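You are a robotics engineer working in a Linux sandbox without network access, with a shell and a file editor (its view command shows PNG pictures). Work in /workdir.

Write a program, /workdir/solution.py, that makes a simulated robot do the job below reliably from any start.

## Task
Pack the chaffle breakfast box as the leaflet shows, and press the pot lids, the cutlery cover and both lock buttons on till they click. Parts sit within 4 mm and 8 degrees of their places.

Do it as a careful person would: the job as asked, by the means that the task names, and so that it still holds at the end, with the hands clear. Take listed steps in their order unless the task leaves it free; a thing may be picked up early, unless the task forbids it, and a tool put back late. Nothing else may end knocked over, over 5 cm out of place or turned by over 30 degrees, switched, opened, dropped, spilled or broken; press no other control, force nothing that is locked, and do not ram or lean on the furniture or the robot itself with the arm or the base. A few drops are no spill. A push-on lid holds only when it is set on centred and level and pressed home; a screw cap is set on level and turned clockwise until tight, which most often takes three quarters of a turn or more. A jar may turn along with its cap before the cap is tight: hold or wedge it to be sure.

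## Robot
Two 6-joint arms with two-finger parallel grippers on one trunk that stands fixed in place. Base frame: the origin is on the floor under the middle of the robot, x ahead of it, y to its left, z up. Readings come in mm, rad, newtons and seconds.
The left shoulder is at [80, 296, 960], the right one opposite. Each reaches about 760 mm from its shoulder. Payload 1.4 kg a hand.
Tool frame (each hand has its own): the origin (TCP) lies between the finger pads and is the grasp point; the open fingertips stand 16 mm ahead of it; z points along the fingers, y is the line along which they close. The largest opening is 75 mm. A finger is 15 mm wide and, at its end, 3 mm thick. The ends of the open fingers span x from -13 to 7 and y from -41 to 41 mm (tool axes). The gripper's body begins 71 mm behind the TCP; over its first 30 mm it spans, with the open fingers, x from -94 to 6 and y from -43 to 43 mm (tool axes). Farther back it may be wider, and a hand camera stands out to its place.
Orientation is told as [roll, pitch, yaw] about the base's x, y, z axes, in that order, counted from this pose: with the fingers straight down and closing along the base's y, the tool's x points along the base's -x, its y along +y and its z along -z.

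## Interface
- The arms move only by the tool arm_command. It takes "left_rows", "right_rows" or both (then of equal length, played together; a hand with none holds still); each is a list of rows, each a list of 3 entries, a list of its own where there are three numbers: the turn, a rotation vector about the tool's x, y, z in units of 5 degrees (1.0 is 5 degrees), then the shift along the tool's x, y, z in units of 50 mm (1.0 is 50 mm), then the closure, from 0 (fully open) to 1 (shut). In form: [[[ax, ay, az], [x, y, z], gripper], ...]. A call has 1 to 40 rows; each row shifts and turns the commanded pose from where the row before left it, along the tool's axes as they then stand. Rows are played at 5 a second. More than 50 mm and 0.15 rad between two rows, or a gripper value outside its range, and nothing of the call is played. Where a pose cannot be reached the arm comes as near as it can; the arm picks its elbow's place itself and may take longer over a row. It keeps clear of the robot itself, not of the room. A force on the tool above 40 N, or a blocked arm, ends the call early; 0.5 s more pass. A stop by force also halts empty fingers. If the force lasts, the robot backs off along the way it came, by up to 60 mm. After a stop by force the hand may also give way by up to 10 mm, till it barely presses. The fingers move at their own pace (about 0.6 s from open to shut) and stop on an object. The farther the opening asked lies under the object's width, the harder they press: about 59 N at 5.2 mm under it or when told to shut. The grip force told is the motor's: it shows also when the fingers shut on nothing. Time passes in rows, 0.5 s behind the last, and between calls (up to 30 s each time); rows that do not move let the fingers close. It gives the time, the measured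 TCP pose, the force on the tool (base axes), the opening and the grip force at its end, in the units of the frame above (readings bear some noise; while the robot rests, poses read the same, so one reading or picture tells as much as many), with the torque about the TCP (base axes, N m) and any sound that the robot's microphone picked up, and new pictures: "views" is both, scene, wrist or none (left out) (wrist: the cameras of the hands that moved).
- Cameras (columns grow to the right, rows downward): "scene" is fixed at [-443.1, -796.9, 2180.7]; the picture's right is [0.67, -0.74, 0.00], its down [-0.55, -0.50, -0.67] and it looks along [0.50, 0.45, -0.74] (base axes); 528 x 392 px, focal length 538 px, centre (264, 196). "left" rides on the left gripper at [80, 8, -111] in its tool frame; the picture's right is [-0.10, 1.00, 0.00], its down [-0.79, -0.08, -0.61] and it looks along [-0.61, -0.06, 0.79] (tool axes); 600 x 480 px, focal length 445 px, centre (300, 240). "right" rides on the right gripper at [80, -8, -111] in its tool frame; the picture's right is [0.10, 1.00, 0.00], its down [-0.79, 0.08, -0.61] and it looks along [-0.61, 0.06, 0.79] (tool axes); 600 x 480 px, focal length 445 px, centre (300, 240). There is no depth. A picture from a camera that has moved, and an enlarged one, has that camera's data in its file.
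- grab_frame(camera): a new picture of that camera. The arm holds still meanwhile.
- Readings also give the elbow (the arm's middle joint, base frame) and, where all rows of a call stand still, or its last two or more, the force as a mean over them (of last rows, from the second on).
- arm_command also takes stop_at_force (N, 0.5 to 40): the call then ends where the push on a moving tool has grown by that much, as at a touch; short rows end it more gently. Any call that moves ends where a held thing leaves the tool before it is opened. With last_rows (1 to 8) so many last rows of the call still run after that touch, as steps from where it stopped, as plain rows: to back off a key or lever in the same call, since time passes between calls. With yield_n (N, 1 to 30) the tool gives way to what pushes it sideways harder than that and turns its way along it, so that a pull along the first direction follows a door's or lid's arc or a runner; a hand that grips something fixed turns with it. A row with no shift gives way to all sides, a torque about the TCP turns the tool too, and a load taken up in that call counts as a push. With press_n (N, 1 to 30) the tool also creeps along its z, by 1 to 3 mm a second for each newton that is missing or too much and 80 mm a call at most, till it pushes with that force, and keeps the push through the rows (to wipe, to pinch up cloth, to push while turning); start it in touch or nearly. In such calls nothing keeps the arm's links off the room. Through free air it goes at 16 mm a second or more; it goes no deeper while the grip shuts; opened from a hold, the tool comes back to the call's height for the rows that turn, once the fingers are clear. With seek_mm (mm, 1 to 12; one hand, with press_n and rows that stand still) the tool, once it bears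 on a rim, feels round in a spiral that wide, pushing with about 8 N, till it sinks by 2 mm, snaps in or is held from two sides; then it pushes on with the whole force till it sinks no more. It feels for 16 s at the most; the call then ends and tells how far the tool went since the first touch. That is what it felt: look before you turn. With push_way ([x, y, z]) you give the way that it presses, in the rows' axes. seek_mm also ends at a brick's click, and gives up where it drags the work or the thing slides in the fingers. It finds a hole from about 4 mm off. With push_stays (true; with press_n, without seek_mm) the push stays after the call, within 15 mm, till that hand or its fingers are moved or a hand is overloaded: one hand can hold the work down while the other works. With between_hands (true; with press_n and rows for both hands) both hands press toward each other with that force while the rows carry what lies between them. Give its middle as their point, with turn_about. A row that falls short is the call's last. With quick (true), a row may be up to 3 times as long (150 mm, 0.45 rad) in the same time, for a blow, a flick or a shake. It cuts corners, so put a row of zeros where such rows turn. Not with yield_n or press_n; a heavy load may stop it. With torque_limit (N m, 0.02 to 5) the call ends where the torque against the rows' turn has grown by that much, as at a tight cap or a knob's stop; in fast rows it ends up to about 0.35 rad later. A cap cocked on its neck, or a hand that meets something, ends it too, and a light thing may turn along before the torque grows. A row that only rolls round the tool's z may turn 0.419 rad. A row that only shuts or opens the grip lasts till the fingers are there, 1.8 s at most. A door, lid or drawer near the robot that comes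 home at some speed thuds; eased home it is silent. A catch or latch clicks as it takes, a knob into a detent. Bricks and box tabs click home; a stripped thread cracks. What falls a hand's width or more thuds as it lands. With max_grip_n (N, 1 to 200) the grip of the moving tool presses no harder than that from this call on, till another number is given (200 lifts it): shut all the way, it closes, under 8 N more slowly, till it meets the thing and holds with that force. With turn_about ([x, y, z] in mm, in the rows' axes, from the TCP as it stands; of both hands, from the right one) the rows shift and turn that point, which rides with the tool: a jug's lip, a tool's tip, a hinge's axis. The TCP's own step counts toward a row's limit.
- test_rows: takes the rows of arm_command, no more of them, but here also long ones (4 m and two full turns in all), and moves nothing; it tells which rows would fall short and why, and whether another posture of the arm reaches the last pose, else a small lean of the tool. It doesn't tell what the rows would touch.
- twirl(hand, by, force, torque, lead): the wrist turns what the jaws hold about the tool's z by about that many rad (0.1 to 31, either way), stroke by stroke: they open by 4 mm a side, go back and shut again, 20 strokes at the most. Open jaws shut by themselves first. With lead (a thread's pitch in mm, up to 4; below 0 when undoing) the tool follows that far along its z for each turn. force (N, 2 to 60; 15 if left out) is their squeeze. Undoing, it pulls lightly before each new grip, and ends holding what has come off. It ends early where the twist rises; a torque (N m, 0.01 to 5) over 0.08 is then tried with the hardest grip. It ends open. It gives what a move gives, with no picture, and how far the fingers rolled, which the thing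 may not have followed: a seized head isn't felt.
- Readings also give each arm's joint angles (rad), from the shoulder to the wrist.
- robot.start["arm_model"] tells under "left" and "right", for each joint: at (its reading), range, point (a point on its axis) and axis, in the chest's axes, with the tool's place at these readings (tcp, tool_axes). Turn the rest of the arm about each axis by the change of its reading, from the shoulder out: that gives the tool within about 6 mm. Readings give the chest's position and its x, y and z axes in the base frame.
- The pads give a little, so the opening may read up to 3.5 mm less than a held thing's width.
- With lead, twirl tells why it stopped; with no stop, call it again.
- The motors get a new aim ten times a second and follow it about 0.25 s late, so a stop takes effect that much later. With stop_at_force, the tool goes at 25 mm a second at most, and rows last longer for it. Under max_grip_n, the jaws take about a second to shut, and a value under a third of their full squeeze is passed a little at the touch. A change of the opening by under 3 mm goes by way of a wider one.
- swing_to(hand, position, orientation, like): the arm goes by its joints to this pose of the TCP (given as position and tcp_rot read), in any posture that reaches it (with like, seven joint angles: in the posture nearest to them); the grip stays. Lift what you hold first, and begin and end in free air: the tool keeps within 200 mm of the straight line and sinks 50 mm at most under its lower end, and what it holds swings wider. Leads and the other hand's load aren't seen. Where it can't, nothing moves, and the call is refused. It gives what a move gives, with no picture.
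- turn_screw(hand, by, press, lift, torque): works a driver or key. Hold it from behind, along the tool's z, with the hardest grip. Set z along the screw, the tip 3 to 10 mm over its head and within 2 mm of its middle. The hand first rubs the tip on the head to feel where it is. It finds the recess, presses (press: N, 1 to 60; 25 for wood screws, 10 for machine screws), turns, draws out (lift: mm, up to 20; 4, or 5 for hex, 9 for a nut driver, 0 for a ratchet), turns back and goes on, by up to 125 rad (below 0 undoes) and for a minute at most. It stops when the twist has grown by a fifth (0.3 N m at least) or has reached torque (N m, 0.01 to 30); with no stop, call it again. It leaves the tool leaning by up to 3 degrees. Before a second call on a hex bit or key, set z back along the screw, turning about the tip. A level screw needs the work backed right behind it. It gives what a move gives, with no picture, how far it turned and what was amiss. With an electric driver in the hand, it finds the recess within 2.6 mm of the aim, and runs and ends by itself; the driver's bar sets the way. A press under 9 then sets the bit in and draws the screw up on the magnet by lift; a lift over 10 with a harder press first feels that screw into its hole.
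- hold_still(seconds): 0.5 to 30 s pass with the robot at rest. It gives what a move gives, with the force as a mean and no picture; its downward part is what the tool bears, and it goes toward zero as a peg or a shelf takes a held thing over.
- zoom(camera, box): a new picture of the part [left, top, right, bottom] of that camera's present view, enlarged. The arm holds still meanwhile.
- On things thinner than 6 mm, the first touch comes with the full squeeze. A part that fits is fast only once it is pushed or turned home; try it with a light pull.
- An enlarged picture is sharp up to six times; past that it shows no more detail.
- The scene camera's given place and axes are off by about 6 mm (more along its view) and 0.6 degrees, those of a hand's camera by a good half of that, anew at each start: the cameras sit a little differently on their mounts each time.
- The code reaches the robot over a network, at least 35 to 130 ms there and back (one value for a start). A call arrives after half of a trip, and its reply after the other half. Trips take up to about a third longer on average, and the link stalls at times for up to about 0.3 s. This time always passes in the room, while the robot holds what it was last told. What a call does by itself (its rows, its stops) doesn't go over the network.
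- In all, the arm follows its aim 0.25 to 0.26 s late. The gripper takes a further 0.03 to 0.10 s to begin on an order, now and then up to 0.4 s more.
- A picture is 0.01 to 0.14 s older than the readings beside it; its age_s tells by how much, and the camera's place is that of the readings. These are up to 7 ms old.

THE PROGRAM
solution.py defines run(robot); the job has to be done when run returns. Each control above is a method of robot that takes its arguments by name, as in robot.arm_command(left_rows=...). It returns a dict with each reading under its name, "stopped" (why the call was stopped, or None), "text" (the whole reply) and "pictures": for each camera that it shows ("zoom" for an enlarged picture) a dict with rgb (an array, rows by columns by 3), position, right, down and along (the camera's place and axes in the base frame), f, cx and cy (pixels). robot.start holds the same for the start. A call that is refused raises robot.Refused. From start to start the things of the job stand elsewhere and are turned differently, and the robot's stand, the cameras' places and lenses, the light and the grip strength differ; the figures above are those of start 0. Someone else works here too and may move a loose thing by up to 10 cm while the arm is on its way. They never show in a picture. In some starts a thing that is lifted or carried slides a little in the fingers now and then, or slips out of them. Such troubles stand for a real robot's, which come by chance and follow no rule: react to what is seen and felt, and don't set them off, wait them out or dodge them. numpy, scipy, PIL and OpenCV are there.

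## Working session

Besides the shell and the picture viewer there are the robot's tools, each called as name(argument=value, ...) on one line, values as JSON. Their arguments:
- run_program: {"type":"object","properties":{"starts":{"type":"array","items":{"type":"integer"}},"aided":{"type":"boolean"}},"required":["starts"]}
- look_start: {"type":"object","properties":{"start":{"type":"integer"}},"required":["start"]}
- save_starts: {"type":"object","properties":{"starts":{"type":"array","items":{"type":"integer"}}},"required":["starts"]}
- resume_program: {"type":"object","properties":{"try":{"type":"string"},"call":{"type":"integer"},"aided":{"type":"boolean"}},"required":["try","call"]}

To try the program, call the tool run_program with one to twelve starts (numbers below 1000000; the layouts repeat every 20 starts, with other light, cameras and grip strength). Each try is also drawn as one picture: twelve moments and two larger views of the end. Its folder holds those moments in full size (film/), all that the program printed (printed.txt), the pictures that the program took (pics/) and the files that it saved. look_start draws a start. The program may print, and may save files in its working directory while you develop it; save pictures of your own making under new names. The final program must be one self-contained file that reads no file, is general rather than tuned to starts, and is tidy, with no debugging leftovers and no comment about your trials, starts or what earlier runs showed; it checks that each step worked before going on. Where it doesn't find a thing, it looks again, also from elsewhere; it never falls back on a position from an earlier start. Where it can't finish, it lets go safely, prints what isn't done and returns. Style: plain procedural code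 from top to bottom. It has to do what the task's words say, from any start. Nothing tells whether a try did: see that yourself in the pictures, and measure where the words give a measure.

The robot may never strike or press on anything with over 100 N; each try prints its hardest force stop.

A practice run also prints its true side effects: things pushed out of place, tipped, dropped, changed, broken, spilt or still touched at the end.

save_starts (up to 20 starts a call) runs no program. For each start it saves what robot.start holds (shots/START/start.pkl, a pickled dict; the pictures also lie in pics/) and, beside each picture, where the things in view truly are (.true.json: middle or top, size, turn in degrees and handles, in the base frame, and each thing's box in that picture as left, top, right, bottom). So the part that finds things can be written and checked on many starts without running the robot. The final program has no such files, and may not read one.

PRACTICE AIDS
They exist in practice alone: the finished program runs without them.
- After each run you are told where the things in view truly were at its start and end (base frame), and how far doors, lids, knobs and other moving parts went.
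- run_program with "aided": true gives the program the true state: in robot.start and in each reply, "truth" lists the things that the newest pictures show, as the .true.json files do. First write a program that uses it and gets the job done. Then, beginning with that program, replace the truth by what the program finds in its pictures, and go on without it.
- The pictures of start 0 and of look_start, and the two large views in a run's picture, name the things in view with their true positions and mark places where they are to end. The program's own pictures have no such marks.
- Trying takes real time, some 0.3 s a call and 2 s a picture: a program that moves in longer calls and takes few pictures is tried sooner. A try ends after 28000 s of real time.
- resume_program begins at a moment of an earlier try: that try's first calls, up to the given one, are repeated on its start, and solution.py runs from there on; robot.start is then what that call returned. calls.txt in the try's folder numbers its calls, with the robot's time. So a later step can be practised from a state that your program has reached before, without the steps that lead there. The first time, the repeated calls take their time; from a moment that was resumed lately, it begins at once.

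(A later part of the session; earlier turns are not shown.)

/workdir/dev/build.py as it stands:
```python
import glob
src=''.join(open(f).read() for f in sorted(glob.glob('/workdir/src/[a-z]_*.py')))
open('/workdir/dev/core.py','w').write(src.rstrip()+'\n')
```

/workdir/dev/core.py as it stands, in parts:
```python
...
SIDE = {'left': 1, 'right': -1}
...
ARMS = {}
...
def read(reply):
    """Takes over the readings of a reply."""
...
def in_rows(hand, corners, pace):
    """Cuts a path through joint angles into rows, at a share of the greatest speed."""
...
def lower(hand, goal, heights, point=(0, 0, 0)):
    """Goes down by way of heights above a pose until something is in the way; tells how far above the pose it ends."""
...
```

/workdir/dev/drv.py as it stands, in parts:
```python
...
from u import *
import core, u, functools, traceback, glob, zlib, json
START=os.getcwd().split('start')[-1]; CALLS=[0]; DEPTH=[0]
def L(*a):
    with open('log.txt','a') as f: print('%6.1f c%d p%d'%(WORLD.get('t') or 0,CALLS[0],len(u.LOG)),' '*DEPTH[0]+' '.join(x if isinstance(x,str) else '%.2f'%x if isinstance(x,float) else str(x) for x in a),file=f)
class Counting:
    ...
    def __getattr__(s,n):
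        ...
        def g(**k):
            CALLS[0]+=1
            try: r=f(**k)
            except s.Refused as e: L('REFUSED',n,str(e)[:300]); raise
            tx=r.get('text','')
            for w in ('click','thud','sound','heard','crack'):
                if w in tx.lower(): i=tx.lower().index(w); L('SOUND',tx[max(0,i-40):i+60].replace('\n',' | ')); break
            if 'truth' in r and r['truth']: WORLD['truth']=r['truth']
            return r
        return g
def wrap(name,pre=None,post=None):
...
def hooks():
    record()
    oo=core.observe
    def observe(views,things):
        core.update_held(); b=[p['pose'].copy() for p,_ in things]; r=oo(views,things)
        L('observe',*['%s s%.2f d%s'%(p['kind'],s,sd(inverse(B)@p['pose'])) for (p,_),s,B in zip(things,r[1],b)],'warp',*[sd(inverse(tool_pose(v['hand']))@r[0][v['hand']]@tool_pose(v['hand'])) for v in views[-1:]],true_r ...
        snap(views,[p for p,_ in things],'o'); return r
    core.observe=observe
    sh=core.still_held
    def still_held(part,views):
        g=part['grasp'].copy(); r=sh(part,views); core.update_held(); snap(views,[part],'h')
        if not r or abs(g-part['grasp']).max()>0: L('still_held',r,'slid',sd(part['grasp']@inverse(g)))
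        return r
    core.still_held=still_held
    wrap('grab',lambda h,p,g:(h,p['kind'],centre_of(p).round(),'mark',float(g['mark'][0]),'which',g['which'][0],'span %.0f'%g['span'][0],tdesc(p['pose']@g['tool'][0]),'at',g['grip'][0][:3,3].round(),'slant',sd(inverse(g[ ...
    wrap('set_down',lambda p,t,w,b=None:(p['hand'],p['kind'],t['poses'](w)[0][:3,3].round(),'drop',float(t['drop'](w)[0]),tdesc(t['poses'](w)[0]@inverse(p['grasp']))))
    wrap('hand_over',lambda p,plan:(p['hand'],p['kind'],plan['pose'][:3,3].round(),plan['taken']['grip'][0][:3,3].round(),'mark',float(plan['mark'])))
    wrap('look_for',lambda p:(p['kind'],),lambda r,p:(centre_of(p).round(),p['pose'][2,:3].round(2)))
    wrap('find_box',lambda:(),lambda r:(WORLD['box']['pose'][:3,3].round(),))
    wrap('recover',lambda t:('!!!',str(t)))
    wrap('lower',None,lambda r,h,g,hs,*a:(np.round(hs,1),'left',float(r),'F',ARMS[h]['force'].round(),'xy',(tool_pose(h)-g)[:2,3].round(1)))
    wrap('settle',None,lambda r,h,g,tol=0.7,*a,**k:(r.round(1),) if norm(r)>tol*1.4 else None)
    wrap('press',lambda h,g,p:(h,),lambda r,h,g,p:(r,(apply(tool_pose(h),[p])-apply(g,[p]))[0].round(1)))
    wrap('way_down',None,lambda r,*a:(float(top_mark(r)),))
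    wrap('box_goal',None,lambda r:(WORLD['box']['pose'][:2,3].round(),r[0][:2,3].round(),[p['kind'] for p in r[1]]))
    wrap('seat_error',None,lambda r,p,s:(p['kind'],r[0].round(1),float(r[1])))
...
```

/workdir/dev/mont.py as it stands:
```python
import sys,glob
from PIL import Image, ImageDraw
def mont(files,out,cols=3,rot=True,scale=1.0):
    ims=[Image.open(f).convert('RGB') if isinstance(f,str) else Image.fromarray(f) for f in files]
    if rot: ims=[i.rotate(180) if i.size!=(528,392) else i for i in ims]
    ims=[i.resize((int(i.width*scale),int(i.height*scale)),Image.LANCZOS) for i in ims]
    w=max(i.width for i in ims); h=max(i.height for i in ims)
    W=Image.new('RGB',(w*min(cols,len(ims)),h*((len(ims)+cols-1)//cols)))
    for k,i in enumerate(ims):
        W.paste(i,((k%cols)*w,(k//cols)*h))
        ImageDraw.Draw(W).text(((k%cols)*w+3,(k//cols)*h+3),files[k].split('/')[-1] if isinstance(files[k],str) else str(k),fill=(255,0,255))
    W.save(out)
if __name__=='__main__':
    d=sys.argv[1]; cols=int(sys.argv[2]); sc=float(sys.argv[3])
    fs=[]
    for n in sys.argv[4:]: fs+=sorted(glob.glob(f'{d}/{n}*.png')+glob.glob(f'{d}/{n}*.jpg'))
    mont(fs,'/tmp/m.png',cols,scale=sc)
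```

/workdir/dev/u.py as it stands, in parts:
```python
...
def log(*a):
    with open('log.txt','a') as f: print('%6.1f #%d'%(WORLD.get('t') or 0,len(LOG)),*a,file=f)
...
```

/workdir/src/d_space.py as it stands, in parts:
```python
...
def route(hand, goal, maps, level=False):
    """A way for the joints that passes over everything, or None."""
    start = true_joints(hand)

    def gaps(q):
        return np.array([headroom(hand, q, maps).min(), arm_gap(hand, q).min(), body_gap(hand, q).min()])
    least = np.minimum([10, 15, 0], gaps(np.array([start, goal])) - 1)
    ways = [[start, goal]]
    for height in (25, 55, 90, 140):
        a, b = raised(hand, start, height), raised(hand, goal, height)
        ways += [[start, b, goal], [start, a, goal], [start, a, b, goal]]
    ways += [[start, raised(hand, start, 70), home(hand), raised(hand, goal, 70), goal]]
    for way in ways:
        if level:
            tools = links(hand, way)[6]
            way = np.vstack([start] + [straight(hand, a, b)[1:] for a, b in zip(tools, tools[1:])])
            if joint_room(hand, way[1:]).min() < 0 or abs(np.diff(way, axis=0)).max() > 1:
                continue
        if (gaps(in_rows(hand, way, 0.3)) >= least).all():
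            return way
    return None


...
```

```bash
cd /workdir && cat src/g_finding.py; cat dev/u.py
```

```text
# ---------------------------------------------------------------- finding the parts

def centre_of(part):
    return apply(part['pose'], [KINDS[part['kind']]['middle']])[0]


def sees(view, points):
    """Whether points lie in the free part of the picture."""
    X = apply(inverse(view['pose']), points)
    return lookup(view['free'], pixels(view, X) + 1) * (X[..., 2] > 50) * (X[..., 2] < 750)


def votes(views, colour, low, size, z, step):
    """A map of a level at height z: for each cell, the share of the views that show the colour there."""
    share, count = 0, 0.3
    for view in views:
        M = (inverse(view['pose']) @ shift(low[0], low[1], z))[:3, [1, 0, 3]] * [step, step, 1]
        depth = M[2, 0] * np.arange(size[1]) + M[2, 1] * np.arange(size[0])[:, None] + M[2, 2]
        M[:2] = M[:2] * view['f'] + np.outer(view['centre'], M[2])
        seen, shown = (cv2.warpPerspective(image, M, (int(size[1]), int(size[0])), flags=cv2.WARP_INVERSE_MAP)
                       for image in (view['free'][1:-1, 1:-1], colour_map(view, colour)))
        seen = seen * ((depth > 50) & (depth < 750))
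        share, count = share + seen * shown, count + seen
    return (share / count).astype(np.float32)


def seeds(shape, views, low, high, count, flat):
    """For each patch of a part's colour on which the views agree, the poses at which its footprints match it."""
    step, (colour, level) = 3., shape['sign']
    size, rests, best, poses = ((np.array(high) - low) / step).astype(int), shape['rests'][:1 if flat else None], [], []
    for rest in rests:
        corners = apply(rest, shape['hull'])
        share = votes(views, colour, low, size, TABLE + level * corners[:, 2].max() + 3 * (not flat), step)
        half = int(norm(corners[:, :2]).max() / step) + 6
        for yaw in np.arange(0, 1 if len(shape['alike']) == 72 else 180, 10) * DEG:
            foot = cv2.convexHull((apply(about(2, yaw), corners)[:, 1::-1] / step + half).round().astype(np.int32))
            foot = cv2.fillConvexPoly(np.zeros((2 * half + 1,) * 2, np.float32), foot, 1)
            around = cv2.dilate(foot, np.ones((11, 11))) - cv2.dilate(foot, np.ones((3, 3)))
            best.append(cv2.filter2D(share, -1, foot / foot.sum() - around / around.sum(), borderType=cv2.BORDER_CONSTANT))
            poses.append(about(2, yaw) @ rest)
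    points = np.stack(np.indices(size), -1) * step + low
    which = np.reshape(best, (len(rests), -1, *size)).argmax(1) + np.arange(0, len(best), len(best) // len(rests))[:, None, None]
    best, found = np.max(best, 0) * WORLD['table'][cells(points)], []
    while len(found) < count and best.max() > 0.12:
        i = np.unravel_index(best.argmax(), size)
        found.append(shift(*points[i], TABLE) @ np.array(poses)[which[:, i[0], i[1]]])
        best[norm(points - points[i]) < 0.2 * shape['size'][0] + 14] = 0
    return found


def best_views(views, point, count=5):
    """The nearest views that show a point."""
    around = point + 12 * directions(-1, 1)
    shown = [v for v in views if sees(v, around).mean() > 0.6]
    return sorted(shown, key=lambda v: norm(v['pose'][:3, 3] - point))[:count]


def in_front(view, point, others):
    """The solids of the parts that may hide a point."""
    eye = view['pose'][:3, 3]
    return solids_of([p for p in others if norm((centre_of(p) - eye)[:2]) < norm((point - eye)[:2]) and centre_of(p)[2] > TABLE + 13])


def near(point, others, distance=260):
    return [p for p in others if norm(centre_of(p) - point) < distance]


def at_rest(shape, pose):
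    """The nearest pose in which the part rests on the table."""
    poses = (pose @ shape['alike'])[:, None] @ inverse(shape['rests'])
    i, k = np.unravel_index((poses[..., 2, 2] - 1e-6 * np.arange(len(poses))[:, None]).argmax(), poses.shape[:2])
    x, y, _ = apply(pose, [shape['middle']])[0]
    rest = about(2, heading(poses[i, k])) @ shape['rests'][k]
    return shift(x, y, TABLE) @ shift(*-apply(rest, [shape['middle']])[0] * [1, 1, 0]) @ rest


def prior_at(pose, point, frame, *sigmas):
    """A prior for a pose, with spreads along the axes of a frame and turns about a point of the part."""
    axes = frame.copy()
    axes[:3, 3] = apply(pose, [point])[0]
    change = adjoint(inverse(axes) @ pose)
    return change.T @ weights(*sigmas) @ change


def dropped(shape, pose, others):
    """Where a part comes to rest on the table or on the low things that may bear it, and whether they do."""
    rest = at_rest(shape, pose)
    middle, body = apply(rest, [shape['middle']])[0], apply(rest, shape['cloud'])
    body = np.vstack([body, (body + middle) / 2 * [1, 1, 0] + [0, 0, TABLE]]) if body[:, 2].max() > TABLE + 30 else body
    ground = np.full(len(body), TABLE)
    for other in others:
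        if other['kind'] in BEARERS:
            base, local = KINDS[other['kind']]['solids'][0][1].max(0), apply(inverse(other['pose']), body)
            ground = np.where((abs(local[:, :2]) < base[:2]).all(1), other['pose'][2, 3] + base[2], ground)
    if ground.max() < TABLE + 2:
        return rest, False
    along, tilts = about(2, heading(rest)), np.arange(-16, 17, 2) * DEG
    across = tilts if body[:, 2].max() < TABLE + 15 else np.zeros(1)
    leans = (along @ about(0, across)[:, None] @ about(1, tilts) @ inverse(along)).reshape(-1, 4, 4)
    heights = (ground - apply(leans, body - middle)[..., 2]).max(1)
    return shift(*middle[:2], heights.min()) @ leans[heights.argmin()] @ shift(*-middle) @ rest, True


def fit_flat(shape, pose, views, others, give=0.3):
    prior = prior_at(pose, shape['middle'], np.eye(4), 8, 8, give, give, give, 8)
    return track(shape, pose, views, prior, (8, 6, 4, 3, 2, 2), solids_of(others))


def fit_loose(shape, pose, views, others):
    """Tracks a part that lies about, as resting on what is under it unless the pictures speak against that."""
    free = track(shape, pose, views, prior_at(pose, shape['middle'], np.eye(4), 8, 8, 4, 5, 5, 8), (7, 5, 4, 3, 2, 2), solids_of(others))
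    middle = apply(free[0], [shape['middle']])[0]
    sight = np.mean([unit(view['pose'][:3, 3] - middle) for view in views], 0)
    rest = free[0]
    for _ in range(2):
        rest, borne = dropped(shape, rest, others)
        rest = shift(*(middle + sight / sight[2] * (apply(rest, [shape['middle']])[0, 2] - middle[2]) - apply(rest, [shape['middle']])[0])) @ rest
    resting = fit_flat(shape, rest, views, others, 2.5 if borne else 0.3)
    sunk = apply(free[0], shape['hull'])[:, 2].min() < TABLE - 2
    return resting if sunk or resting[2] > free[2] - 0.1 else free


def fit_at(shape, seed, views, others, flat):
    """The best fit of a part near a pose, and a mark up to 1 for how well it agrees with the views."""
    middle = apply(seed, [shape['middle']])[0]
    views, others = best_views(views, middle), near(middle, others)
    if not views:
        return None, 0.
    maps = [hunting_maps(view, shape, in_front(view, middle, others)) for view in views]
    size = shape['size'][0]
    n = 300 if size > 50 else 60
    x, y = middle[:2, None] + RANDOM.normal(size=(2, n)) * (3 + 0.02 * size)
    lift = RANDOM.uniform(-12, 10, n).clip(0) * (not flat)
    yaw = RANDOM.normal(size=n) * RANDOM.choice([0.05, 0.15, 0.8], n) + RANDOM.choice([0, np.pi], n)
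    poses = shift(x, y, middle[2] + lift) @ about(2, yaw) @ shift(*-middle) @ seed
    spread = adjoint(shift(*shape['middle'])) * [2 + 0.04 * size, 2.5, 2.5, 0.07, 0.05, 0.06]
    poses, scores = hunt(shape, poses, views, maps, spread[:, [0, 1, 5]] if flat else spread, rounds=4, keep=6 if size > 50 else 3)
    if scores[0] < 0.12 * len(views):
        return None, 0.
    tries = [poses[0]] + ([poses[0] @ about(2, np.pi)] if len(shape['alike']) == 1 else [])
    fits = [(fit_flat if flat else fit_loose)(shape, pose, views, others) for pose in tries]
    pose, _, support, count, _ = max(fits, key=lambda fit: fit[2])
    filled = sum(overlap(view, m, shape, pose[None])[0] for view, m in zip(views, maps)) / (len(views) + 0.3)
    return pose, (support * count / (count + 10) + filled / 0.7) / 2


def clashes(shape, pose, others):
    """Whether a part at this pose would be inside another."""
    core = apply(pose, shape['middle'] + 0.5 * (shape['cloud'] - shape['middle']))
    return any(((core @ planes[:, :3].T + planes[:, 3]).max(1) < 1.5).mean() > 0.3 for planes, _ in solids_of(others))


def find(name, views, low, high, wanted=1, flat=False):
    """The poses of up to so many parts of a kind that are not yet known, the surest first."""
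    shape, others, fits, found = KINDS[name], standing(), [], []
    for seed in seeds(shape, views, low, high, 2 * wanted + 5, flat):
        sure = [part for part, mark in fits if mark > 0.62]
        if len(sure) < wanted and not clashes(shape, shift(z=9 * (not flat)) @ seed[0], others + sure):
            pose, mark = max((fit_at(shape, pose, views, others + sure, flat) for pose in seed), key=lambda fit: fit[1])
            if mark > 0.4 and not clashes(shape, pose, others + sure):
                fits.append((dict(kind=name, pose=pose), mark))
    for part, mark in sorted(fits, key=lambda fit: -fit[1]):
        if len(found) < wanted and not clashes(shape, part['pose'], found):
            found.append(part)
    return [part['pose'] for part in found]


def recalibrate(views, things):
    """Adds the sightings of things that stand flat on the table to the calibration."""
    first = len(SPOTS)
    SPOTS.extend(thing['pose'] for thing in things)
    for view in views:
        fits = {}
        for k, thing in enumerate(things):
            if sees(view, apply(thing['pose'], KINDS[thing['kind']]['hull'])).mean() > 0.45:
                others = [p for p in near(centre_of(thing), standing([thing]), 200)]
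                fit = track(KINDS[thing['kind']], thing['pose'], alone(view), weights(3, 3, 3, 0.6, 0.6, 1.5), (7, 4, 3, 2), solids_of(others))
                if fit[2] > 0.6 and fit[3] > 20:
                    fits[first + k] = fit
        note_sightings(view, fits)
    calibrate(5)
    for thing, pose in zip(things, SPOTS[first:]):
        thing['pose'] = pose
    for view in views:
        pose_view(view)


def patches(mask, opened=1, closed=1):
    """The connected patches of a mask, the largest first."""
    mask = cv2.morphologyEx(mask.astype(np.uint8), cv2.MORPH_CLOSE, np.ones((closed, closed)))
    _, labels, stats, _ = cv2.connectedComponentsWithStats(cv2.morphologyEx(mask, cv2.MORPH_OPEN, np.ones((opened, opened))))
    return [labels == 1 + k for k in np.argsort(-stats[1:, 4])[:12]]


def map_table(views):
    """Marks how far the table reaches, and how high the leaflet and the surroundings may be."""
    step, box = 4, WORLD['box']['pose'][:2, 3]
    bare, pale = (votes(views, colour, ORIGIN + step / 2, np.array(MAP_SIZE) // step, TABLE, step) for colour in ('table', 'white'))
    x, y = np.indices(bare.shape) * step + ORIGIN[:, None, None] + step / 2
    top = patches(bare > 0.45, opened=3, closed=7)[0]
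    (front, back), (right, left) = (np.percentile(v[top], (0.3, 99.7)) for v in (x, y))
    table = (x > front) & (x < back) & (y > right) & (y < left)
    heights = np.maximum(np.clip(0.8 * np.maximum(y - left - 15, right - 15 - y), 0, 110), np.clip(8 * (x - back - 5), 0, 300))
    for leaflet in patches(table & (pale > 0.3) & (bare < 0.15) & (x > box[0] + 130), opened=5, closed=15)[:1]:
        across = np.flatnonzero(leaflet.sum(0) > 0.4 * leaflet.sum(0).max())
        foot = np.percentile([x[(bare[:, k] > 0.5) & (x[:, k] < back - 80), k].max(initial=front) for k in across], 80)
        beside = np.maximum(y[0, across[0]] - y, y - y[0, across[-1]])
        heights = np.maximum(heights, np.where((x > foot + 8) & (beside < 4), np.minimum(1.4 * (x - foot), 300), 0))
    WORLD['table'], WORLD['fixtures'] = (np.kron(v, np.ones((step, step))).astype(kind) for v, kind in ((table, bool), (TABLE + heights, np.float32)))
import os; os.environ['OMP_NUM_THREADS']='1'; os.environ['OPENBLAS_NUM_THREADS']='1'
import core
from core import *
import pickle,time
from mont import mont
cv2.setNumThreads(1)
np.set_printoptions(precision=2, suppress=True, linewidth=200)
def reset():
    SPOTS.clear(); ARMS.clear(); SIGHTINGS.clear(); PARTS.clear(); WORLD.clear()
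    for h in SIDE: ARMS[h]=dict(slack=np.zeros(6),errors=ERROR_MEANS.copy(),casts=[],sag=np.zeros(6),closure=0.,part=None); set_errors(h,ERROR_MEANS.copy())
    WORLD.update(heard=0,box=dict(kind='box',pose=None,hand=None))
def rgb_of(view): return view['rgb'] if 'rgb' in view else np.clip((view['soft']/512)**2-4,0,255).astype(np.uint8)
def draw(view,items,s=1.,im=None,blockers=()):
    if im is None: im=cv2.resize(rgb_of(view),None,fx=s,fy=s,interpolation=cv2.INTER_CUBIC)
    for shape,pose,*col in items:
        P=outline(view,pose,shape,list(blockers),3)
        for p in linearised(view,pose,P)[0]: cv2.circle(im,tuple(int(round(a)) for a in ((p+.5)*s-.5)*16),10,col[0] if col else (255,0,255),-1,cv2.LINE_AA,4)
    return im
LOG=[]
def log(*a):
    with open('log.txt','a') as f: print('%6.1f #%d'%(WORLD.get('t') or 0,len(LOG)),*a,file=f)
def record(keep=True):
    """log every picture (png) with arm states and truth"""
    orig=core.make_view; oread=core.read
    def rd(reply):
        if 'truth' in reply: WORLD['truth']=reply['truth']
        if reply.get('stopped') or 'reach' in reply.get('text','')[:3000] and reply.get('t'): log('STOP',reply['text'][:400])
        WORLD['t']=reply.get('t',WORLD.get('t'))
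        return oread(reply)
    def mv(hand,pic):
        v=orig(hand,pic); v['n']=len(LOG)
        e=dict(hand=hand,f=pic['f'],cx=pic['cx'],cy=pic['cy'],png=cv2.imencode('.png',pic['rgb'],[cv2.IMWRITE_PNG_COMPRESSION,1])[1],states=v['states'],truth=WORLD.get('truth'),tag=WORLD.get('tag'),t=WORLD.get('t'))
        LOG.append(None)
        with open('views.pkl','ab') as f: pickle.dump(e,f)
        return v
    core.make_view=mv; core.read=rd
def entries(d):
    out=[]
    with open(d+'/views.pkl','rb') as f:
        while True:
            try: out.append(pickle.load(f))
            except EOFError: return out
def view_of(e):
    for h,(q,sl,o) in e['states'].items(): ARMS[h].update(q=q,slack=sl,opening=o)
    rgb=cv2.imdecode(e['png'],1); v=core.make_view(e['hand'],dict(rgb=rgb,f=e['f'],cx=e['cx'],cy=e['cy'])); v['rgb']=rgb
    return v
def save_state(name='state.pkl'):
    pickle.dump((ARMS,{k:v for k,v in WORLD.items() if k!='robot'},PARTS,SIGHTINGS,SPOTS),open(name,'wb'))
def load_state(name):
    a,w,p,s,*sp=pickle.load(open(name,'rb')); ARMS.clear(); ARMS.update(a); WORLD.update(w); PARTS[:]=p; SIGHTINGS[:]=s
    for h,a in ARMS.items(): set_errors(h,np.r_[a['errors'],np.zeros(35-len(a['errors']))])
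    if sp: SPOTS[:]=sp[0]
    else: SPOTS[:]=WORLD.pop('spots'); SIGHTINGS[:]=[(h,q,sl,[(k,seen,spread)]) for h,q,sl,k,seen,spread in s]
def show_cal():
    for h,a in ARMS.items(): e=a['errors']; print(h,sum(s[0]==h for s in SIGHTINGS),e[:3],*np.degrees(e[3:6])[None],*np.degrees(e[6:30]).reshape(-1,6),e[30:])
def residuals():
    R=[]
    for hand,q,slack,things in SIGHTINGS:
        C=camera_model(hand,q,slack)[0]
        for k,seen,spread in things:
            m=inverse(seen)@inverse(C)@SPOTS[k]; a=seen[:3,3]; b=(inverse(C)@SPOTS[k])[:3,3]
            R.append(np.r_[norm(np.cross(unit(a),b)),unscrew(m)@np.linalg.solve(spread,unscrew(m)),k])
    return np.array(R)
NAMES={'breakfast box':'box','chaffle half':'chaffle','sausage link':'sausage','cream cheese pot':'cheese pot','breakfast box lid':'lid','travel fork':'fork','travel spoon':'spoon','lock button':'button','cutlery cover':'cover'}
def truth_of(E):
    T=[]
    for e in E:
        for t in e['truth'] or []:
            T=[o for o in T if not(o['name']==t['name'] and norm(np.array(o['centre'])-t['centre'])<12)]+[t]
    return T
def truth_poses(T,box=None):
    b=[t for t in T if t['name']=='breakfast box'][-1]
    G=(WORLD['box']['pose'] if box is None else box)@inverse(shift(*b['centre'][:2],740)@about(2,b['yaw']*DEG))
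    G=shift(*(apply(G,[b['centre']])[0,:2]-b['centre'][:2]),0)
    return [(NAMES.get(t['name'],t['name']),G@shift(*t['centre'])@about(2,t['yaw']*DEG)@shift(*-KINDS[NAMES.get(t['name'],t['name'])]['middle']),t) for t in T if NAMES.get(t['name'],t['name']) in KINDS]
RUNS=sorted(__import__('glob').glob('/workdir/runs/009_start*')+__import__('glob').glob('/workdir/runs/013_start*'))
def recal(d):
    reset(); load_state(d+'/state.pkl'); E=entries(d); old=list(SIGHTINGS); SIGHTINGS.clear()
    for e in E:
        m=[s for s in old if s[0]==e['hand'] and norm(s[1]-e['states'][e['hand']][0])<1e-6]
        if m and e['tag'] in('find','cal'):
            v=view_of(e); k,seen,_=m[0][3][0]
            note_sightings(v,{k:track(KINDS['box'],v['pose']@seen,alone(v),weights(10,10,10,2,2,2),(4,3,2,2,2))})
    calibrate(6); WORLD['box']['pose']=SPOTS[-1]; PARTS[:]=[WORLD['box']]; save_state(d+'/state2.pkl')
def crops(V,point,half=60,items=(),colour=None,n=4,size=240):
    out=[]
    for v in best_views(V,np.array(point,float),n):
        X=apply(inverse(v['pose']),[point])[0]; u=pixels(v,X); w=half*v['f']/X[2]; s=size/2/w
        M=np.float32([[s,0,size/2-s*u[0]],[0,s,size/2-s*u[1]]]); im=cv2.warpAffine(rgb_of(v),M,(size,size),flags=cv2.INTER_CUBIC)
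        for shape,pose,*col in items:
            P=outline(v,pose,shape,[],5/s)
            for p in linearised(v,pose,P)[0]: cv2.circle(im,tuple(int(round(a)) for a in (M[:,:2]@p+M[:,2])*16),10,col[0] if col else (255,0,255),-1,cv2.LINE_AA,4)
        out.append(im)
        if colour: out.append(cv2.warpAffine(np.dstack([(colour_map(v,colour)*255).astype(np.uint8)]*3),M,(size,size)))
    return out+[np.zeros((size,size,3),np.uint8)]*(n*(1+bool(colour))-len(out))
```

```bash
cd /workdir && ls runs/015_start9; sed -n 84,92p runs/015_start9/calls.txt | cut -c1-400; sed -n 184,188p runs/015_start9/calls.txt | cut -c1-600; grep -n -A22 "#54 STOP" runs/015_start9/log.txt | cut -c1-300; cat runs/015_start9/printed.txt | head
```

```text
calls.txt
dbg
film
film.png
log.txt
pics
printed.txt
solution.py
views.pkl
84 141.1 s arm_command
85 142.2 s arm_command
86 143.2 s arm_command
87 144.1 s arm_command
88 144.9 s arm_command
89 145.9 s arm_command
90 147.0 s arm_command
91 148.5 s arm_command
92 151.1 s arm_command
184 266.5 s arm_command
185 267.5 s arm_command
186 268.5 s arm_command
187 269.4 s swing_to
188 271.1 s arm_command
48: 267.5 #54 STOP t: 268.5
49-left_position: [425.9, -242.7, 915.2]
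50-left_tcp_rot: [-0.572, -0.697, 0.185]
51-left_wrist_force: [-1.7, 1.8, -0.1]
52-left_ft_torque: [0.0, -0.03, -0.02]
53-left_opening: 75.3
54-left_grasp_force: 0.2
55-left_joint angles: [1.005, 1.009, 0.0, 0.801, 0.503, 1.874, 0.845]
56-left_elbow: [187.6, 93.3, 1098.2]
57-right_position: [560.6, -283.1, 795.2]
58-right_tcp_rot: [0.01, -0.636, 1.531]
59-right_wrist_force: [0.5, 
60- 269.4 c187 p54 recover !!! the right arm stopped: out of reach
61- 271.1 c188 p54 way_down -> 3.96
62- 271.1 c188 p54 set_down right short divider [ 559. -287.  743.] drop 0.00 lean36 roll0
63- 272.4 c191 p56  observe box s0.74 d[-0.  -0.1 -0.1  0.   0.   0. ] short divider s0.85 d[ 0.3 -0.   0.  -0.1  0.2  0.1] warp [ 0.1  0.1 -0.3 -0.1  0.1 -0. ] truth-mine [ 1.1 -0.5  1. ]
64- 278.7 c197 p56  settle -> [-0.7 -0.3 -1.8]
65- 282.8 #56 STOP t: 283.6
66-left_position: [426.6, -243.4, 915.6]
67-left_tcp_rot: [-0.574, -0.696, 0.187]
68-left_wrist_force: [-1.9, 2.7, -0.6]
69-left_ft_torque: [0.02, -0.01, 0.01]
70-left_opening: 75.3
setback: the fingers did not shut on the box
setback: the fingers did not shut on the box
setback: the fingers did not shut on the box
setback: the short divider is not where it was
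setback: the right arm stopped: out of reach
setback: the right arm stopped: out of reach
FAILED
```

View /workdir/runs/015_start9/film.png

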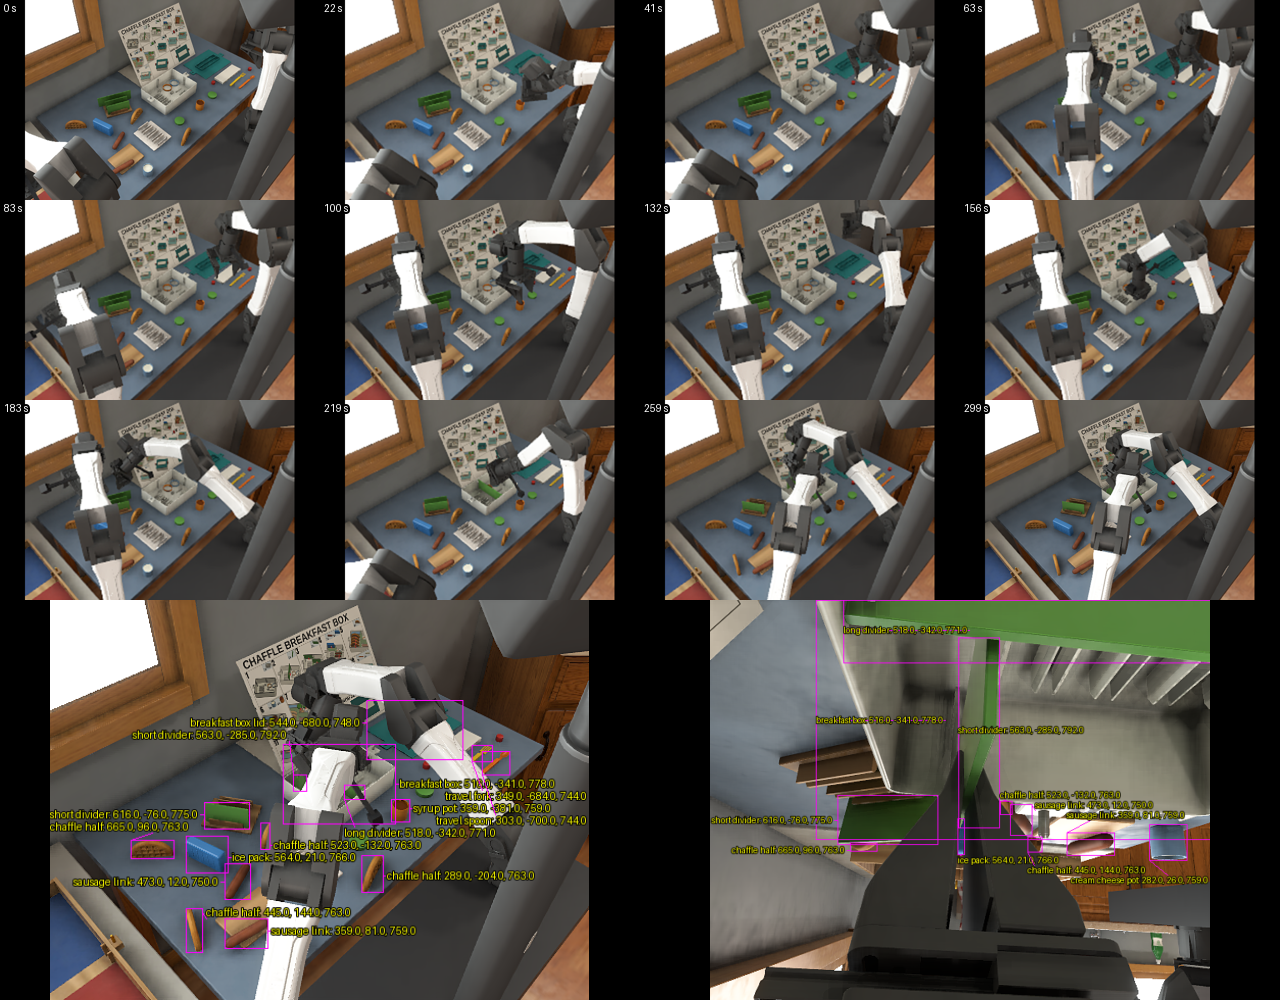

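```bash
cd /workdir && python3 - <<'E'
import re
s=open('dev/u.py').read()
s=s.replace("""        if reply.get('stopped') or 'reach' in reply.get('text','')[:3000] and reply.get('t'): log('STOP',reply['text'][:400])
""","")
open('dev/u.py','w').write(s)
s=open('dev/drv.py').read()
s=s.replace("""            for w in ('click','thud','sound','heard','crack'):
                if w in tx.lower(): i=tx.lower().index(w); L('SOUND',tx[max(0,i-40):i+60].replace('\\n',' | ')); break
""","""            extra=[l for l in tx.split('\\n') if l.strip() and not re.match(r'(t:|left_|right_|chest|picture|truth|\\s*(left|right|zoom|scene):)',l)]
            if extra and n not in('grab_frame','zoom','swing_to'): L('TEXT',' | '.join(extra)[:400], *(['q']+[str(r[h+'_joint angles']) for h in SIDE if h+'_rows' in k] if 'reach' in tx else []))
""").replace("glob, zlib, json","glob, zlib, json, re")
s=s.replace("    wrap('way_down'","    wrap('grip',None,lambda r,h,o,f=200:(h,float(o),f,'->',ARMS[h]['opening']) if o==0 else None)\n    wrap('way_down'")
open('dev/drv.py','w').write(s)
s=open('src/d_space.py').read()
s=s.replace("""        if (gaps(in_rows(hand, way, 0.3)) >= least).all():
            return way""","""        if (gaps(in_rows(hand, way, 0.3)) >= least).all():
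            return list(way)""")
open('src/d_space.py','w').write(s)
E
python3 dev/build.py
```

```text
(no output)
```

resume_program(try="015_start9", call=77, aided=true)

```text
start 9: the program ran to its end; ended at 340 s after 174 calls; force stops 0; side effects: none; picture: runs/016_start9/film.png
truly, at the start (base frame, mm): breakfast box middle [521.0, -342.0, 778.0], turned -89.0 degrees; long divider middle [659.0, -118.0, 775.0], turned -113.0 degrees; short divider middle [630.0, -106.0, 775.0], turned -113.0 degrees; short divider middle [600.0, -93.0, 775.0], turned -113.0 degrees; ice pack middle [564.0, 21.0, 766.0], turned -165.0 degrees; chaffle half middle [289.0, -204.0, 763.0], turned 109.0 degrees; chaffle half middle [523.0, -132.0, 763.0], turned 106.0 degrees; chaffle half middle [665.0, 96.0, 763.0], turned 49.0 degrees; chaffle half middle [445.0, 144.0, 763.0], turned 156.0 degrees; sausage link middle [359.0, 81.0, 759.0], turned 80.0 degrees; sausage link middle [473.0, 12.0, 750.0], turned 114.0 degrees; syrup pot middle [359.0, -381.0, 759.0], turned -24.0 degrees; cream cheese pot middle [282.0, 26.0, 759.0], turned -179.0 degrees; breakfast box lid middle [544.0, -680.0, 748.0], turned -92.0 degrees; travel fork middle [349.0, -684.0, 744.0], turned -88.0 degrees; travel spoon middle [303.0, -700.0, 744.0], turned -90.0 degrees
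truly, at the end (base frame, mm): breakfast box middle [515.0, -342.0, 778.0], turned -89.0 degrees; long divider middle [517.0, -342.0, 771.0], turned -179.0 degrees; short divider middle [563.0, -285.0, 771.0], turned -90.0 degrees; short divider middle [510.0, -397.0, 771.0], turned 91.0 degrees; ice pack middle [564.0, 21.0, 766.0], turned -165.0 degrees; chaffle half middle [289.0, -204.0, 763.0], turned 109.0 degrees; chaffle half middle [523.0, -132.0, 763.0], turned 106.0 degrees; chaffle half middle [665.0, 96.0, 763.0], turned 49.0 degrees; chaffle half middle [445.0, 144.0, 763.0], turned 156.0 degrees; sausage link middle [359.0, 81.0, 759.0], turned 80.0 degrees; sausage link middle [473.0, 12.0, 750.0], turned 114.0 degrees; syrup pot middle [359.0, -381.0, 759.0], turned -24.0 degrees; cream cheese pot middle [282.0, 26.0, 759.0], turned -179.0 degrees; breakfast box lid middle [544.0, -680.0, 748.0], turned -92.0 degrees; travel fork middle [349.0, -684.0, 744.0], turned -88.0 degrees; travel spoon middle [303.0, -700.0, 744.0], turned -90.0 degrees
setback: the fingers did not shut on the box
setback: the fingers did not shut on the box
setback: the fingers did not shut on the box
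setback: the short divider is not where it was
setback: the short divider is not where it was
```

```bash
cd /workdir; cut -c1-260 runs/016_start9/log.txt | head -90
```

```text
 130.6 c77 p0 box_goal -> [ 516. -343.] [ 501. -343.] []
 130.6 c77 p0 grab right box [ 516. -343.  779.] mark 9.29 which 1 span 3 lean1 roll0 at [  4. -82.  45.] slant [ 0.  0.  0.  0.  0. -0.]
 130.6 c78 p0  TEXT right joints allow a turn about the tool's z of: [1.047, -0.349]
 133.0 c79 p0  TEXT right joints allow a turn about the tool's z of: [3.84, -0.349]
 135.9 c80 p1  observe box s0.79 d[ 1.3  0.1  0.2 -0.1 -0.1 -0.1] warp [-0.1  0.   0.5  0.  -0.1 -0. ] truth-mine [ 0.  -0.  -0.5]
 135.9 c81 p1  TEXT right joints allow a turn about the tool's z of: [3.84, -0.349]
 137.0 c82 p1  TEXT right joints allow a turn about the tool's z of: [3.84, -0.349]
 137.8 c83 p1  TEXT right joints allow a turn about the tool's z of: [3.84, -0.349]
 138.9 c84 p1  TEXT right joints allow a turn about the tool's z of: [3.84, -0.349]
 139.9 c85 p1  TEXT right joints allow a turn about the tool's z of: [3.84, -0.349]
 140.9 c85 p1  lower -> [21.3 10.7  0. ] left -0.11 F [-3. -1.  2.] xy [-1.8  0.7]
 140.9 c86 p1  TEXT right joints allow a turn about the tool's z of: [3.84, -0.349]
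 141.8 c87 p1  TEXT right joints allow a turn about the tool's z of: [3.84, -0.349]
 142.8 c87 p1  grip -> right 0.00 200 -> 9.70
 142.8 c88 p1  TEXT right joints allow a turn about the tool's z of: [3.84, -0.349]
 143.8 c88 p1 recover !!! the fingers did not shut on the box
 143.8 c89 p1  TEXT right joints allow a turn about the tool's z of: [3.84, -0.349]
 145.3 c89 p1 box_goal -> [ 516. -344.] [ 501. -344.] []
 145.3 c89 p1 grab right box [ 516. -344.  779.] mark 9.32 which 1 span 3 lean1 roll0 at [  4. -82.  61.] slant [0. 0. 0. 0. 0. 0.]
 145.3 c90 p1  TEXT right joints allow a turn about the tool's z of: [3.84, -0.349]
 147.8 c91 p1  TEXT right joints allow a turn about the tool's z of: [3.84, -0.349]
 148.8 c92 p2  observe box s0.82 d[ 0.1 -1.3  0.1  0.   0.   0.1] warp [-0.  -0.1  0.1 -0.   0.   0. ] truth-mine [-0.   0.  -0.5]
 148.8 c93 p2  TEXT right joints allow a turn about the tool's z of: [3.84, -0.349]
 150.3 c94 p2  TEXT right joints allow a turn about the tool's z of: [3.84, -0.349]
 151.1 c95 p2  TEXT right joints allow a turn about the tool's z of: [3.84, -0.349]
 152.2 c96 p2  TEXT right joints allow a turn about the tool's z of: [3.84, -0.349]
 153.0 c96 p2  lower -> [8.3 0. ] left -1.32 F [-2.  0.  2.] xy [-1.   0.6]
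 153.0 c97 p2  TEXT right joints allow a turn about the tool's z of: [3.84, -0.349]
 153.8 c98 p2  TEXT right joints allow a turn about the tool's z of: [3.84, -0.349]
 154.7 c99 p2  TEXT right joints allow a turn about the tool's z of: [3.84, -0.349]
 155.6 c100 p2  TEXT right joints allow a turn about the tool's z of: [3.84, -0.349]
 156.6 c100 p2  grip -> right 0.00 200 -> 9.80
 156.6 c101 p2  TEXT right joints allow a turn about the tool's z of: [3.84, -0.349]
 157.6 c101 p2 recover !!! the fingers did not shut on the box
 157.6 c102 p2  TEXT right joints allow a turn about the tool's z of: [3.84, -0.349]
 159.0 c102 p2 box_goal -> [ 515. -344.] [ 500. -344.] []
 159.0 c102 p2 grab right box [ 515. -344.  779.] mark 8.91 which 1 span 3 lean0 roll0 at [  4. -82.  57.] slant [0. 0. 0. 0. 0. 0.]
 159.0 c103 p2  TEXT right joints allow a turn about the tool's z of: [3.84, -0.349]
 161.2 c104 p2  TEXT right joints allow a turn about the tool's z of: [3.665, -0.349]
 162.3 c105 p3  observe box s0.81 d[-0.3 -1.7  0.1  0.1  0.  -0. ] warp [ 0.  -0.1  0.2 -0.1  0.   0. ] truth-mine [-0.   0.  -0.6]
 162.3 c106 p3  TEXT right joints allow a turn about the tool's z of: [3.665, -0.349]
 163.8 c107 p3  TEXT right joints allow a turn about the tool's z of: [3.665, -0.349]
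 164.7 c108 p3  TEXT right joints allow a turn about the tool's z of: [3.665, -0.349]
 165.7 c109 p3  TEXT right joints allow a turn about the tool's z of: [3.665, -0.349]
 166.7 c109 p3  lower -> [10.  0.] left -0.58 F [1. 0. 1.] xy [-0.3  0.6]
 166.7 c110 p3  TEXT right joints allow a turn about the tool's z of: [3.665, -0.349]
 167.6 c111 p3  TEXT right joints allow a turn about the tool's z of: [3.665, -0.349]
 168.6 c111 p3  grip -> right 0.00 200 -> 9.50
 168.6 c112 p3  TEXT right joints allow a turn about the tool's z of: [3.665, -0.349]
 169.9 c112 p3 recover !!! the fingers did not shut on the box
 169.9 c113 p3  TEXT right joints allow a turn about the tool's z of: [3.665, -0.349]
 171.5 c113 p3 box_goal -> [ 513. -344.] [ 513. -344.] []
 173.8 c114 p3 === CHECKPOINT step 0 call 114 cpu 8
 173.8 c114 p3 ##### STEP 0 long divider
 173.8 c114 p3 grab right long divider [ 655. -120.  775.] mark 13.68 which 0 span 7 lean45 roll0 at [17.  0. 49.] slant [ 0.   0.5 -0.   7.5 -0.   7.5]
 173.8 c115 p3  TEXT right joints allow a turn about the tool's z of: [3.665, -0.349]
 176.8 c116 p3  TEXT right joints allow a turn about the tool's z of: [2.618, -1.396]
 179.3 c117 p4  observe long divider s0.72 d[-0.1 -0.1 -0.1  0.2 -0.  -0.2] warp [-0. -0. -0. -0. -0.  0.] truth-mine [ 2.3  4.4 -0. ]
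 179.3 c118 p4  TEXT right joints allow a turn about the tool's z of: [2.618, -1.396]
 180.5 c119 p4  TEXT right joints allow a turn about the tool's z of: [2.618, -1.396]
 181.6 c120 p4  TEXT right joints allow a turn about the tool's z of: [2.618, -1.396]
 182.6 c120 p4  lower -> [9.8 0. ] left 0.19 F [10.  1. -0.] xy [-0.2  0.1]
 182.6 c121 p4  TEXT right joints allow a turn about the tool's z of: [2.618, -1.396]
 183.4 c122 p4  TEXT right joints allow a turn about the tool's z of: [2.618, -1.396]
 184.3 c123 p4  TEXT right joints allow a turn about the tool's z of: [2.618, -1.396]
 185.1 c123 p4  settle -> [-2.  -0.2 -1.4]
 185.1 c124 p4  TEXT right joints allow a turn about the tool's z of: [2.618, -1.396]
 187.7 c124 p4  grip -> right 0.00 15 -> 2.50
 187.7 c124 p4 grab -> opening 2.50
 187.7 c125 p4 TEXT right joints allow a turn about the tool's z of: [2.618, -1.396]
 189.3 c126 p4 TEXT right joints allow a turn about the tool's z of: [2.618, -1.396]
 190.6 c126 p4 grip -> right 0.00 200 -> 2.10
 190.6 c127 p4 TEXT right joints allow a turn about the tool's z of: [2.618, -1.396]
 191.6 c128 p5 way_down -> 4.33
 191.6 c128 p5 set_down right long divider [ 513. -344.  743.] drop 0.00 lean45 roll0
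 191.6 c129 p5  TEXT right joints allow a turn about the tool's z of: [2.094, -1.92]
 194.7 c130 p5  TEXT left joints allow a turn about the tool's z of: [0.349, -0.698]
 197.3 c132 p7  observe box s0.71 d[-0.4 -1.6 -0.   0.1 -0.   0.2] long divider s0.75 d[-0.2 -0.2 -0.5  0.2 -0.1  0.3] warp [ 0.1 -0.5 -0.   0.   0.2  0.1] truth-mine [0.  0.  0.6]
 197.3 c133 p7  TEXT right joints allow a turn about the tool's z of: [2.094, -2.094]
 199.5 c134 p7  TEXT right joints allow a turn about the tool's z of: [2.094, -2.094]
 200.3 c135 p7  TEXT right joints allow a turn about the tool's z of: [2.094, -1.92]
 201.2 c136 p7  TEXT right joints allow a turn about the tool's z of: [2.094, -1.92]
 202.0 c137 p7  TEXT right joints allow a turn about the tool's z of: [2.094, -1.92]
 202.8 c138 p7  TEXT right joints allow a turn about the tool's z of: [2.094, -1.92]
 203.7 c138 p7  settle -> [ 0.3  1.3 -0.3]
 203.7 c139 p7  TEXT right joints allow a turn about the tool's z of: [2.094, -1.92]
 204.5 c140 p7  TEXT right joints allow a turn about the tool's z of: [2.094, -1.92]
 205.3 c141 p7  TEXT right joints allow a turn about the tool's z of: [2.094, -1.92]
 206.4 c142 p7  TEXT right joints allow a turn about the tool's z of: [2.094, -1.92]
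 207.4 c143 p7  TEXT right joints allow a turn about the tool's z of: [2.094, -1.92]
```

```bash
cd /workdir && sed -i "s/r'(t:|left_|right_|chest/r'(t:|left_|right_|\\\\w+ joints allow|chest/" dev/drv.py && grep -n "joints allow" dev/drv.py | cut -c1-200; grep -v "joints allow" runs/016_start9/log.txt | cut -c1-260 | sed -n '30,200p'
```

```text
17:            extra=[l for l in tx.split('\n') if l.strip() and not re.match(r'(t:|left_|right_|\w+ joints allow|chest|picture|truth|\s*(left|right|zoom|scene):)',l)]
 191.6 c128 p5 set_down right long divider [ 513. -344.  743.] drop 0.00 lean45 roll0
 197.3 c132 p7  observe box s0.71 d[-0.4 -1.6 -0.   0.1 -0.   0.2] long divider s0.75 d[-0.2 -0.2 -0.5  0.2 -0.1  0.3] warp [ 0.1 -0.5 -0.   0.   0.2  0.1] truth-mine [0.  0.  0.6]
 203.7 c138 p7  settle -> [ 0.3  1.3 -0.3]
 209.5 c144 p7  lower -> [56.  51.  37.4 23.8 10.1 -3.5] left -0.78 F [-2. -0.  4.] xy [1.3 0.2]
 212.7 c149 p9 observe box s0.73 d[-0.4 -0.5  0.   0.  -0.   0. ] long divider s0.82 d[-0.9 -0.4 -1.2 -0.1  0.5 -0.3] warp [ 0.1 -0.1  0.5  0.1 -0.   0.2] truth-mine [-0.   0.9  2.2]
 212.7 c149 p9 seat_error -> long divider [ 1.1 -0.1 -1.2] 0.60
 214.7 c150 p9 === CHECKPOINT step 1 call 150 cpu 13
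 214.7 c150 p9 ##### STEP 1 short divider
 214.7 c150 p9 grab right short divider [ 626. -107.  775.] mark 12.88 which 0 span 3 lean38 roll0 at [ 5.  0. 44.] slant [ 0. -0.  0. -0.  0. -0.]
 224.4 c154 p10  observe short divider s0.10 d[0. 0. 0. 0. 0. 0.] warp [ 0. -0.  0.  0.  0.  0.] truth-mine [-3.8  2.1 -0.1]
 224.4 c154 p10 recover !!! the short divider is not where it was
 224.4 c154 p10  look_for short divider
 238.4 c166 p16  look_for -> [ 626. -103.  773.] [-0.    0.01  1.  ]
 238.4 c166 p16 grab right short divider [ 626. -103.  773.] mark 14.21 which 0 span 3 lean40 roll1 at [-11.   0.  51.] slant [ 0. -0.  0.  0.  0.  0.]
 245.6 c169 p17  observe short divider s0.69 d[-0.7  0.8  0.3 -0.4  0.  -0. ] warp [ 0.1  0.1  0.   0.   0.  -0. ] truth-mine [0.  1.  1.8]
 248.9 c172 p17  lower -> [9.1 0. ] left -2.74 F [-1. -0.  2.] xy [-0.9 -0.5]
 251.8 c175 p17  settle -> [-1.5 -0.7 -4.5]
 252.9 c176 p17  grip -> right 0.00 200 -> 2.20
 252.9 c176 p17 grab -> opening 2.20
 254.4 c178 p18 way_down -> 3.73
 254.4 c178 p18 set_down right short divider [ 559. -288.  743.] drop 0.00 lean40 roll0
 259.4 c182 p20  observe box s0.77 d[-0.2 -0.2 -0.   0.   0.   0.1] short divider s0.86 d[ 0.2 -0.2  2.1  0.1  0.1  0.3] warp [ 0.7  0.1 -0.4 -0.1  0.1  0. ] truth-mine [0.8 0.4 0.7]
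 265.9 c188 p20  settle -> [-1.6  0.2 -2.8]
 271.8 c194 p20  lower -> [56.  51.  37.4 23.8 10.1 -3.5] left -1.02 F [-4.  1.  3.] xy [-0.8  0.4]
 275.1 c199 p22 observe box s0.78 d[ 0.3 -0.7 -0.   0.   0.1 -0.1] short divider s0.54 d[-0.9  0.5 -0.9  0.8  1.4  1.2] warp [ 0.3 -0.2 -0.3 -0.1  0.1 -0. ] truth-mine [-0.5 -0.7  2. ]
 275.1 c199 p22 seat_error -> short divider [ 0.7  0.7 -1. ] 1.98
 277.2 c200 p22 === CHECKPOINT step 2 call 200 cpu 22
 277.2 c200 p22 ##### STEP 2 short divider
 277.2 c200 p22 grab right short divider [597. -95. 775.] mark 15.95 which 0 span 3 lean35 roll0 at [ 2.  0. 42.] slant [ 0. -0.  0.  0.  0.  0.]
 285.4 c204 p23  observe short divider s0.05 d[0. 0. 0. 0. 0. 0.] warp [ 0.  0.  0. -0.  0. -0.] truth-mine [-5.4  0.8  0.3]
 285.4 c204 p23 recover !!! the short divider is not where it was
 285.4 c204 p23  look_for short divider
 296.4 c214 p28  look_for -> [597. -89. 774.] [0. 0. 1.]
 296.4 c214 p28 grab right short divider [597. -89. 774.] mark 16.49 which 0 span 3 lean31 roll0 at [-4.  0. 42.] slant [0. 0. 0. 0. 0. 0.]
 304.1 c217 p29  observe short divider s0.62 d[ 1.1  0.8  0.3  0.1  0.1 -0. ] warp [ 0.1 -0.1  0.   0.   0.  -0. ] truth-mine [1.7 0.7 0.9]
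 306.9 c220 p29  settle -> [-2.6 -0.1 -4.7]
 309.8 c223 p29  lower -> [18.9  9.4  0. ] left -2.84 F [2. 1. 1.] xy [-2.6 -0.1]
 312.3 c226 p29  settle -> [-2.2 -0.2 -3.9]
 313.3 c227 p29  grip -> right 0.00 200 -> 1.80
 313.3 c227 p29 grab -> opening 1.80
 314.8 c229 p30 still_held True slid [ 0.   0.2  0.7 -0.3  0.5 -0.4]
 314.8 c229 p30 way_down -> 4.47
 314.8 c229 p30 set_down right short divider [ 506. -399.  743.] drop 0.00 lean31 roll0
 322.8 c233 p32  observe box s0.71 d[ 0.2  1.1 -0.  -0.  -0.  -0. ] short divider s0.83 d[ 0.2  0.4  0.2  0.1 -0.3  0.1] warp [-0.2  0.1  0.  -0.   0.2 -0.2] truth-mine [-0.4 -0.   1.1]
 334.9 c245 p32  lower -> [56.  51.  37.4 23.8 10.1 -3.5] left -0.90 F [ 0. -0.  4.] xy [ 0.1 -0. ]
 338.1 c250 p34 observe box s0.71 d[ 0.5  0.2 -0.   0.   0.   0.1] short divider s0.90 d[-0.   0.  -0.2  1.8 -0.3  0.6] warp [ 0.2  0.1 -0.7  0.1  0.  -0. ] truth-mine [0.6 0.1 1.2]
 338.1 c250 p34 seat_error -> short divider [-1.1  0.6 -0.2] 1.92
 340.2 c251 p34 === CHECKPOINT step 3 call 251 cpu 32
```

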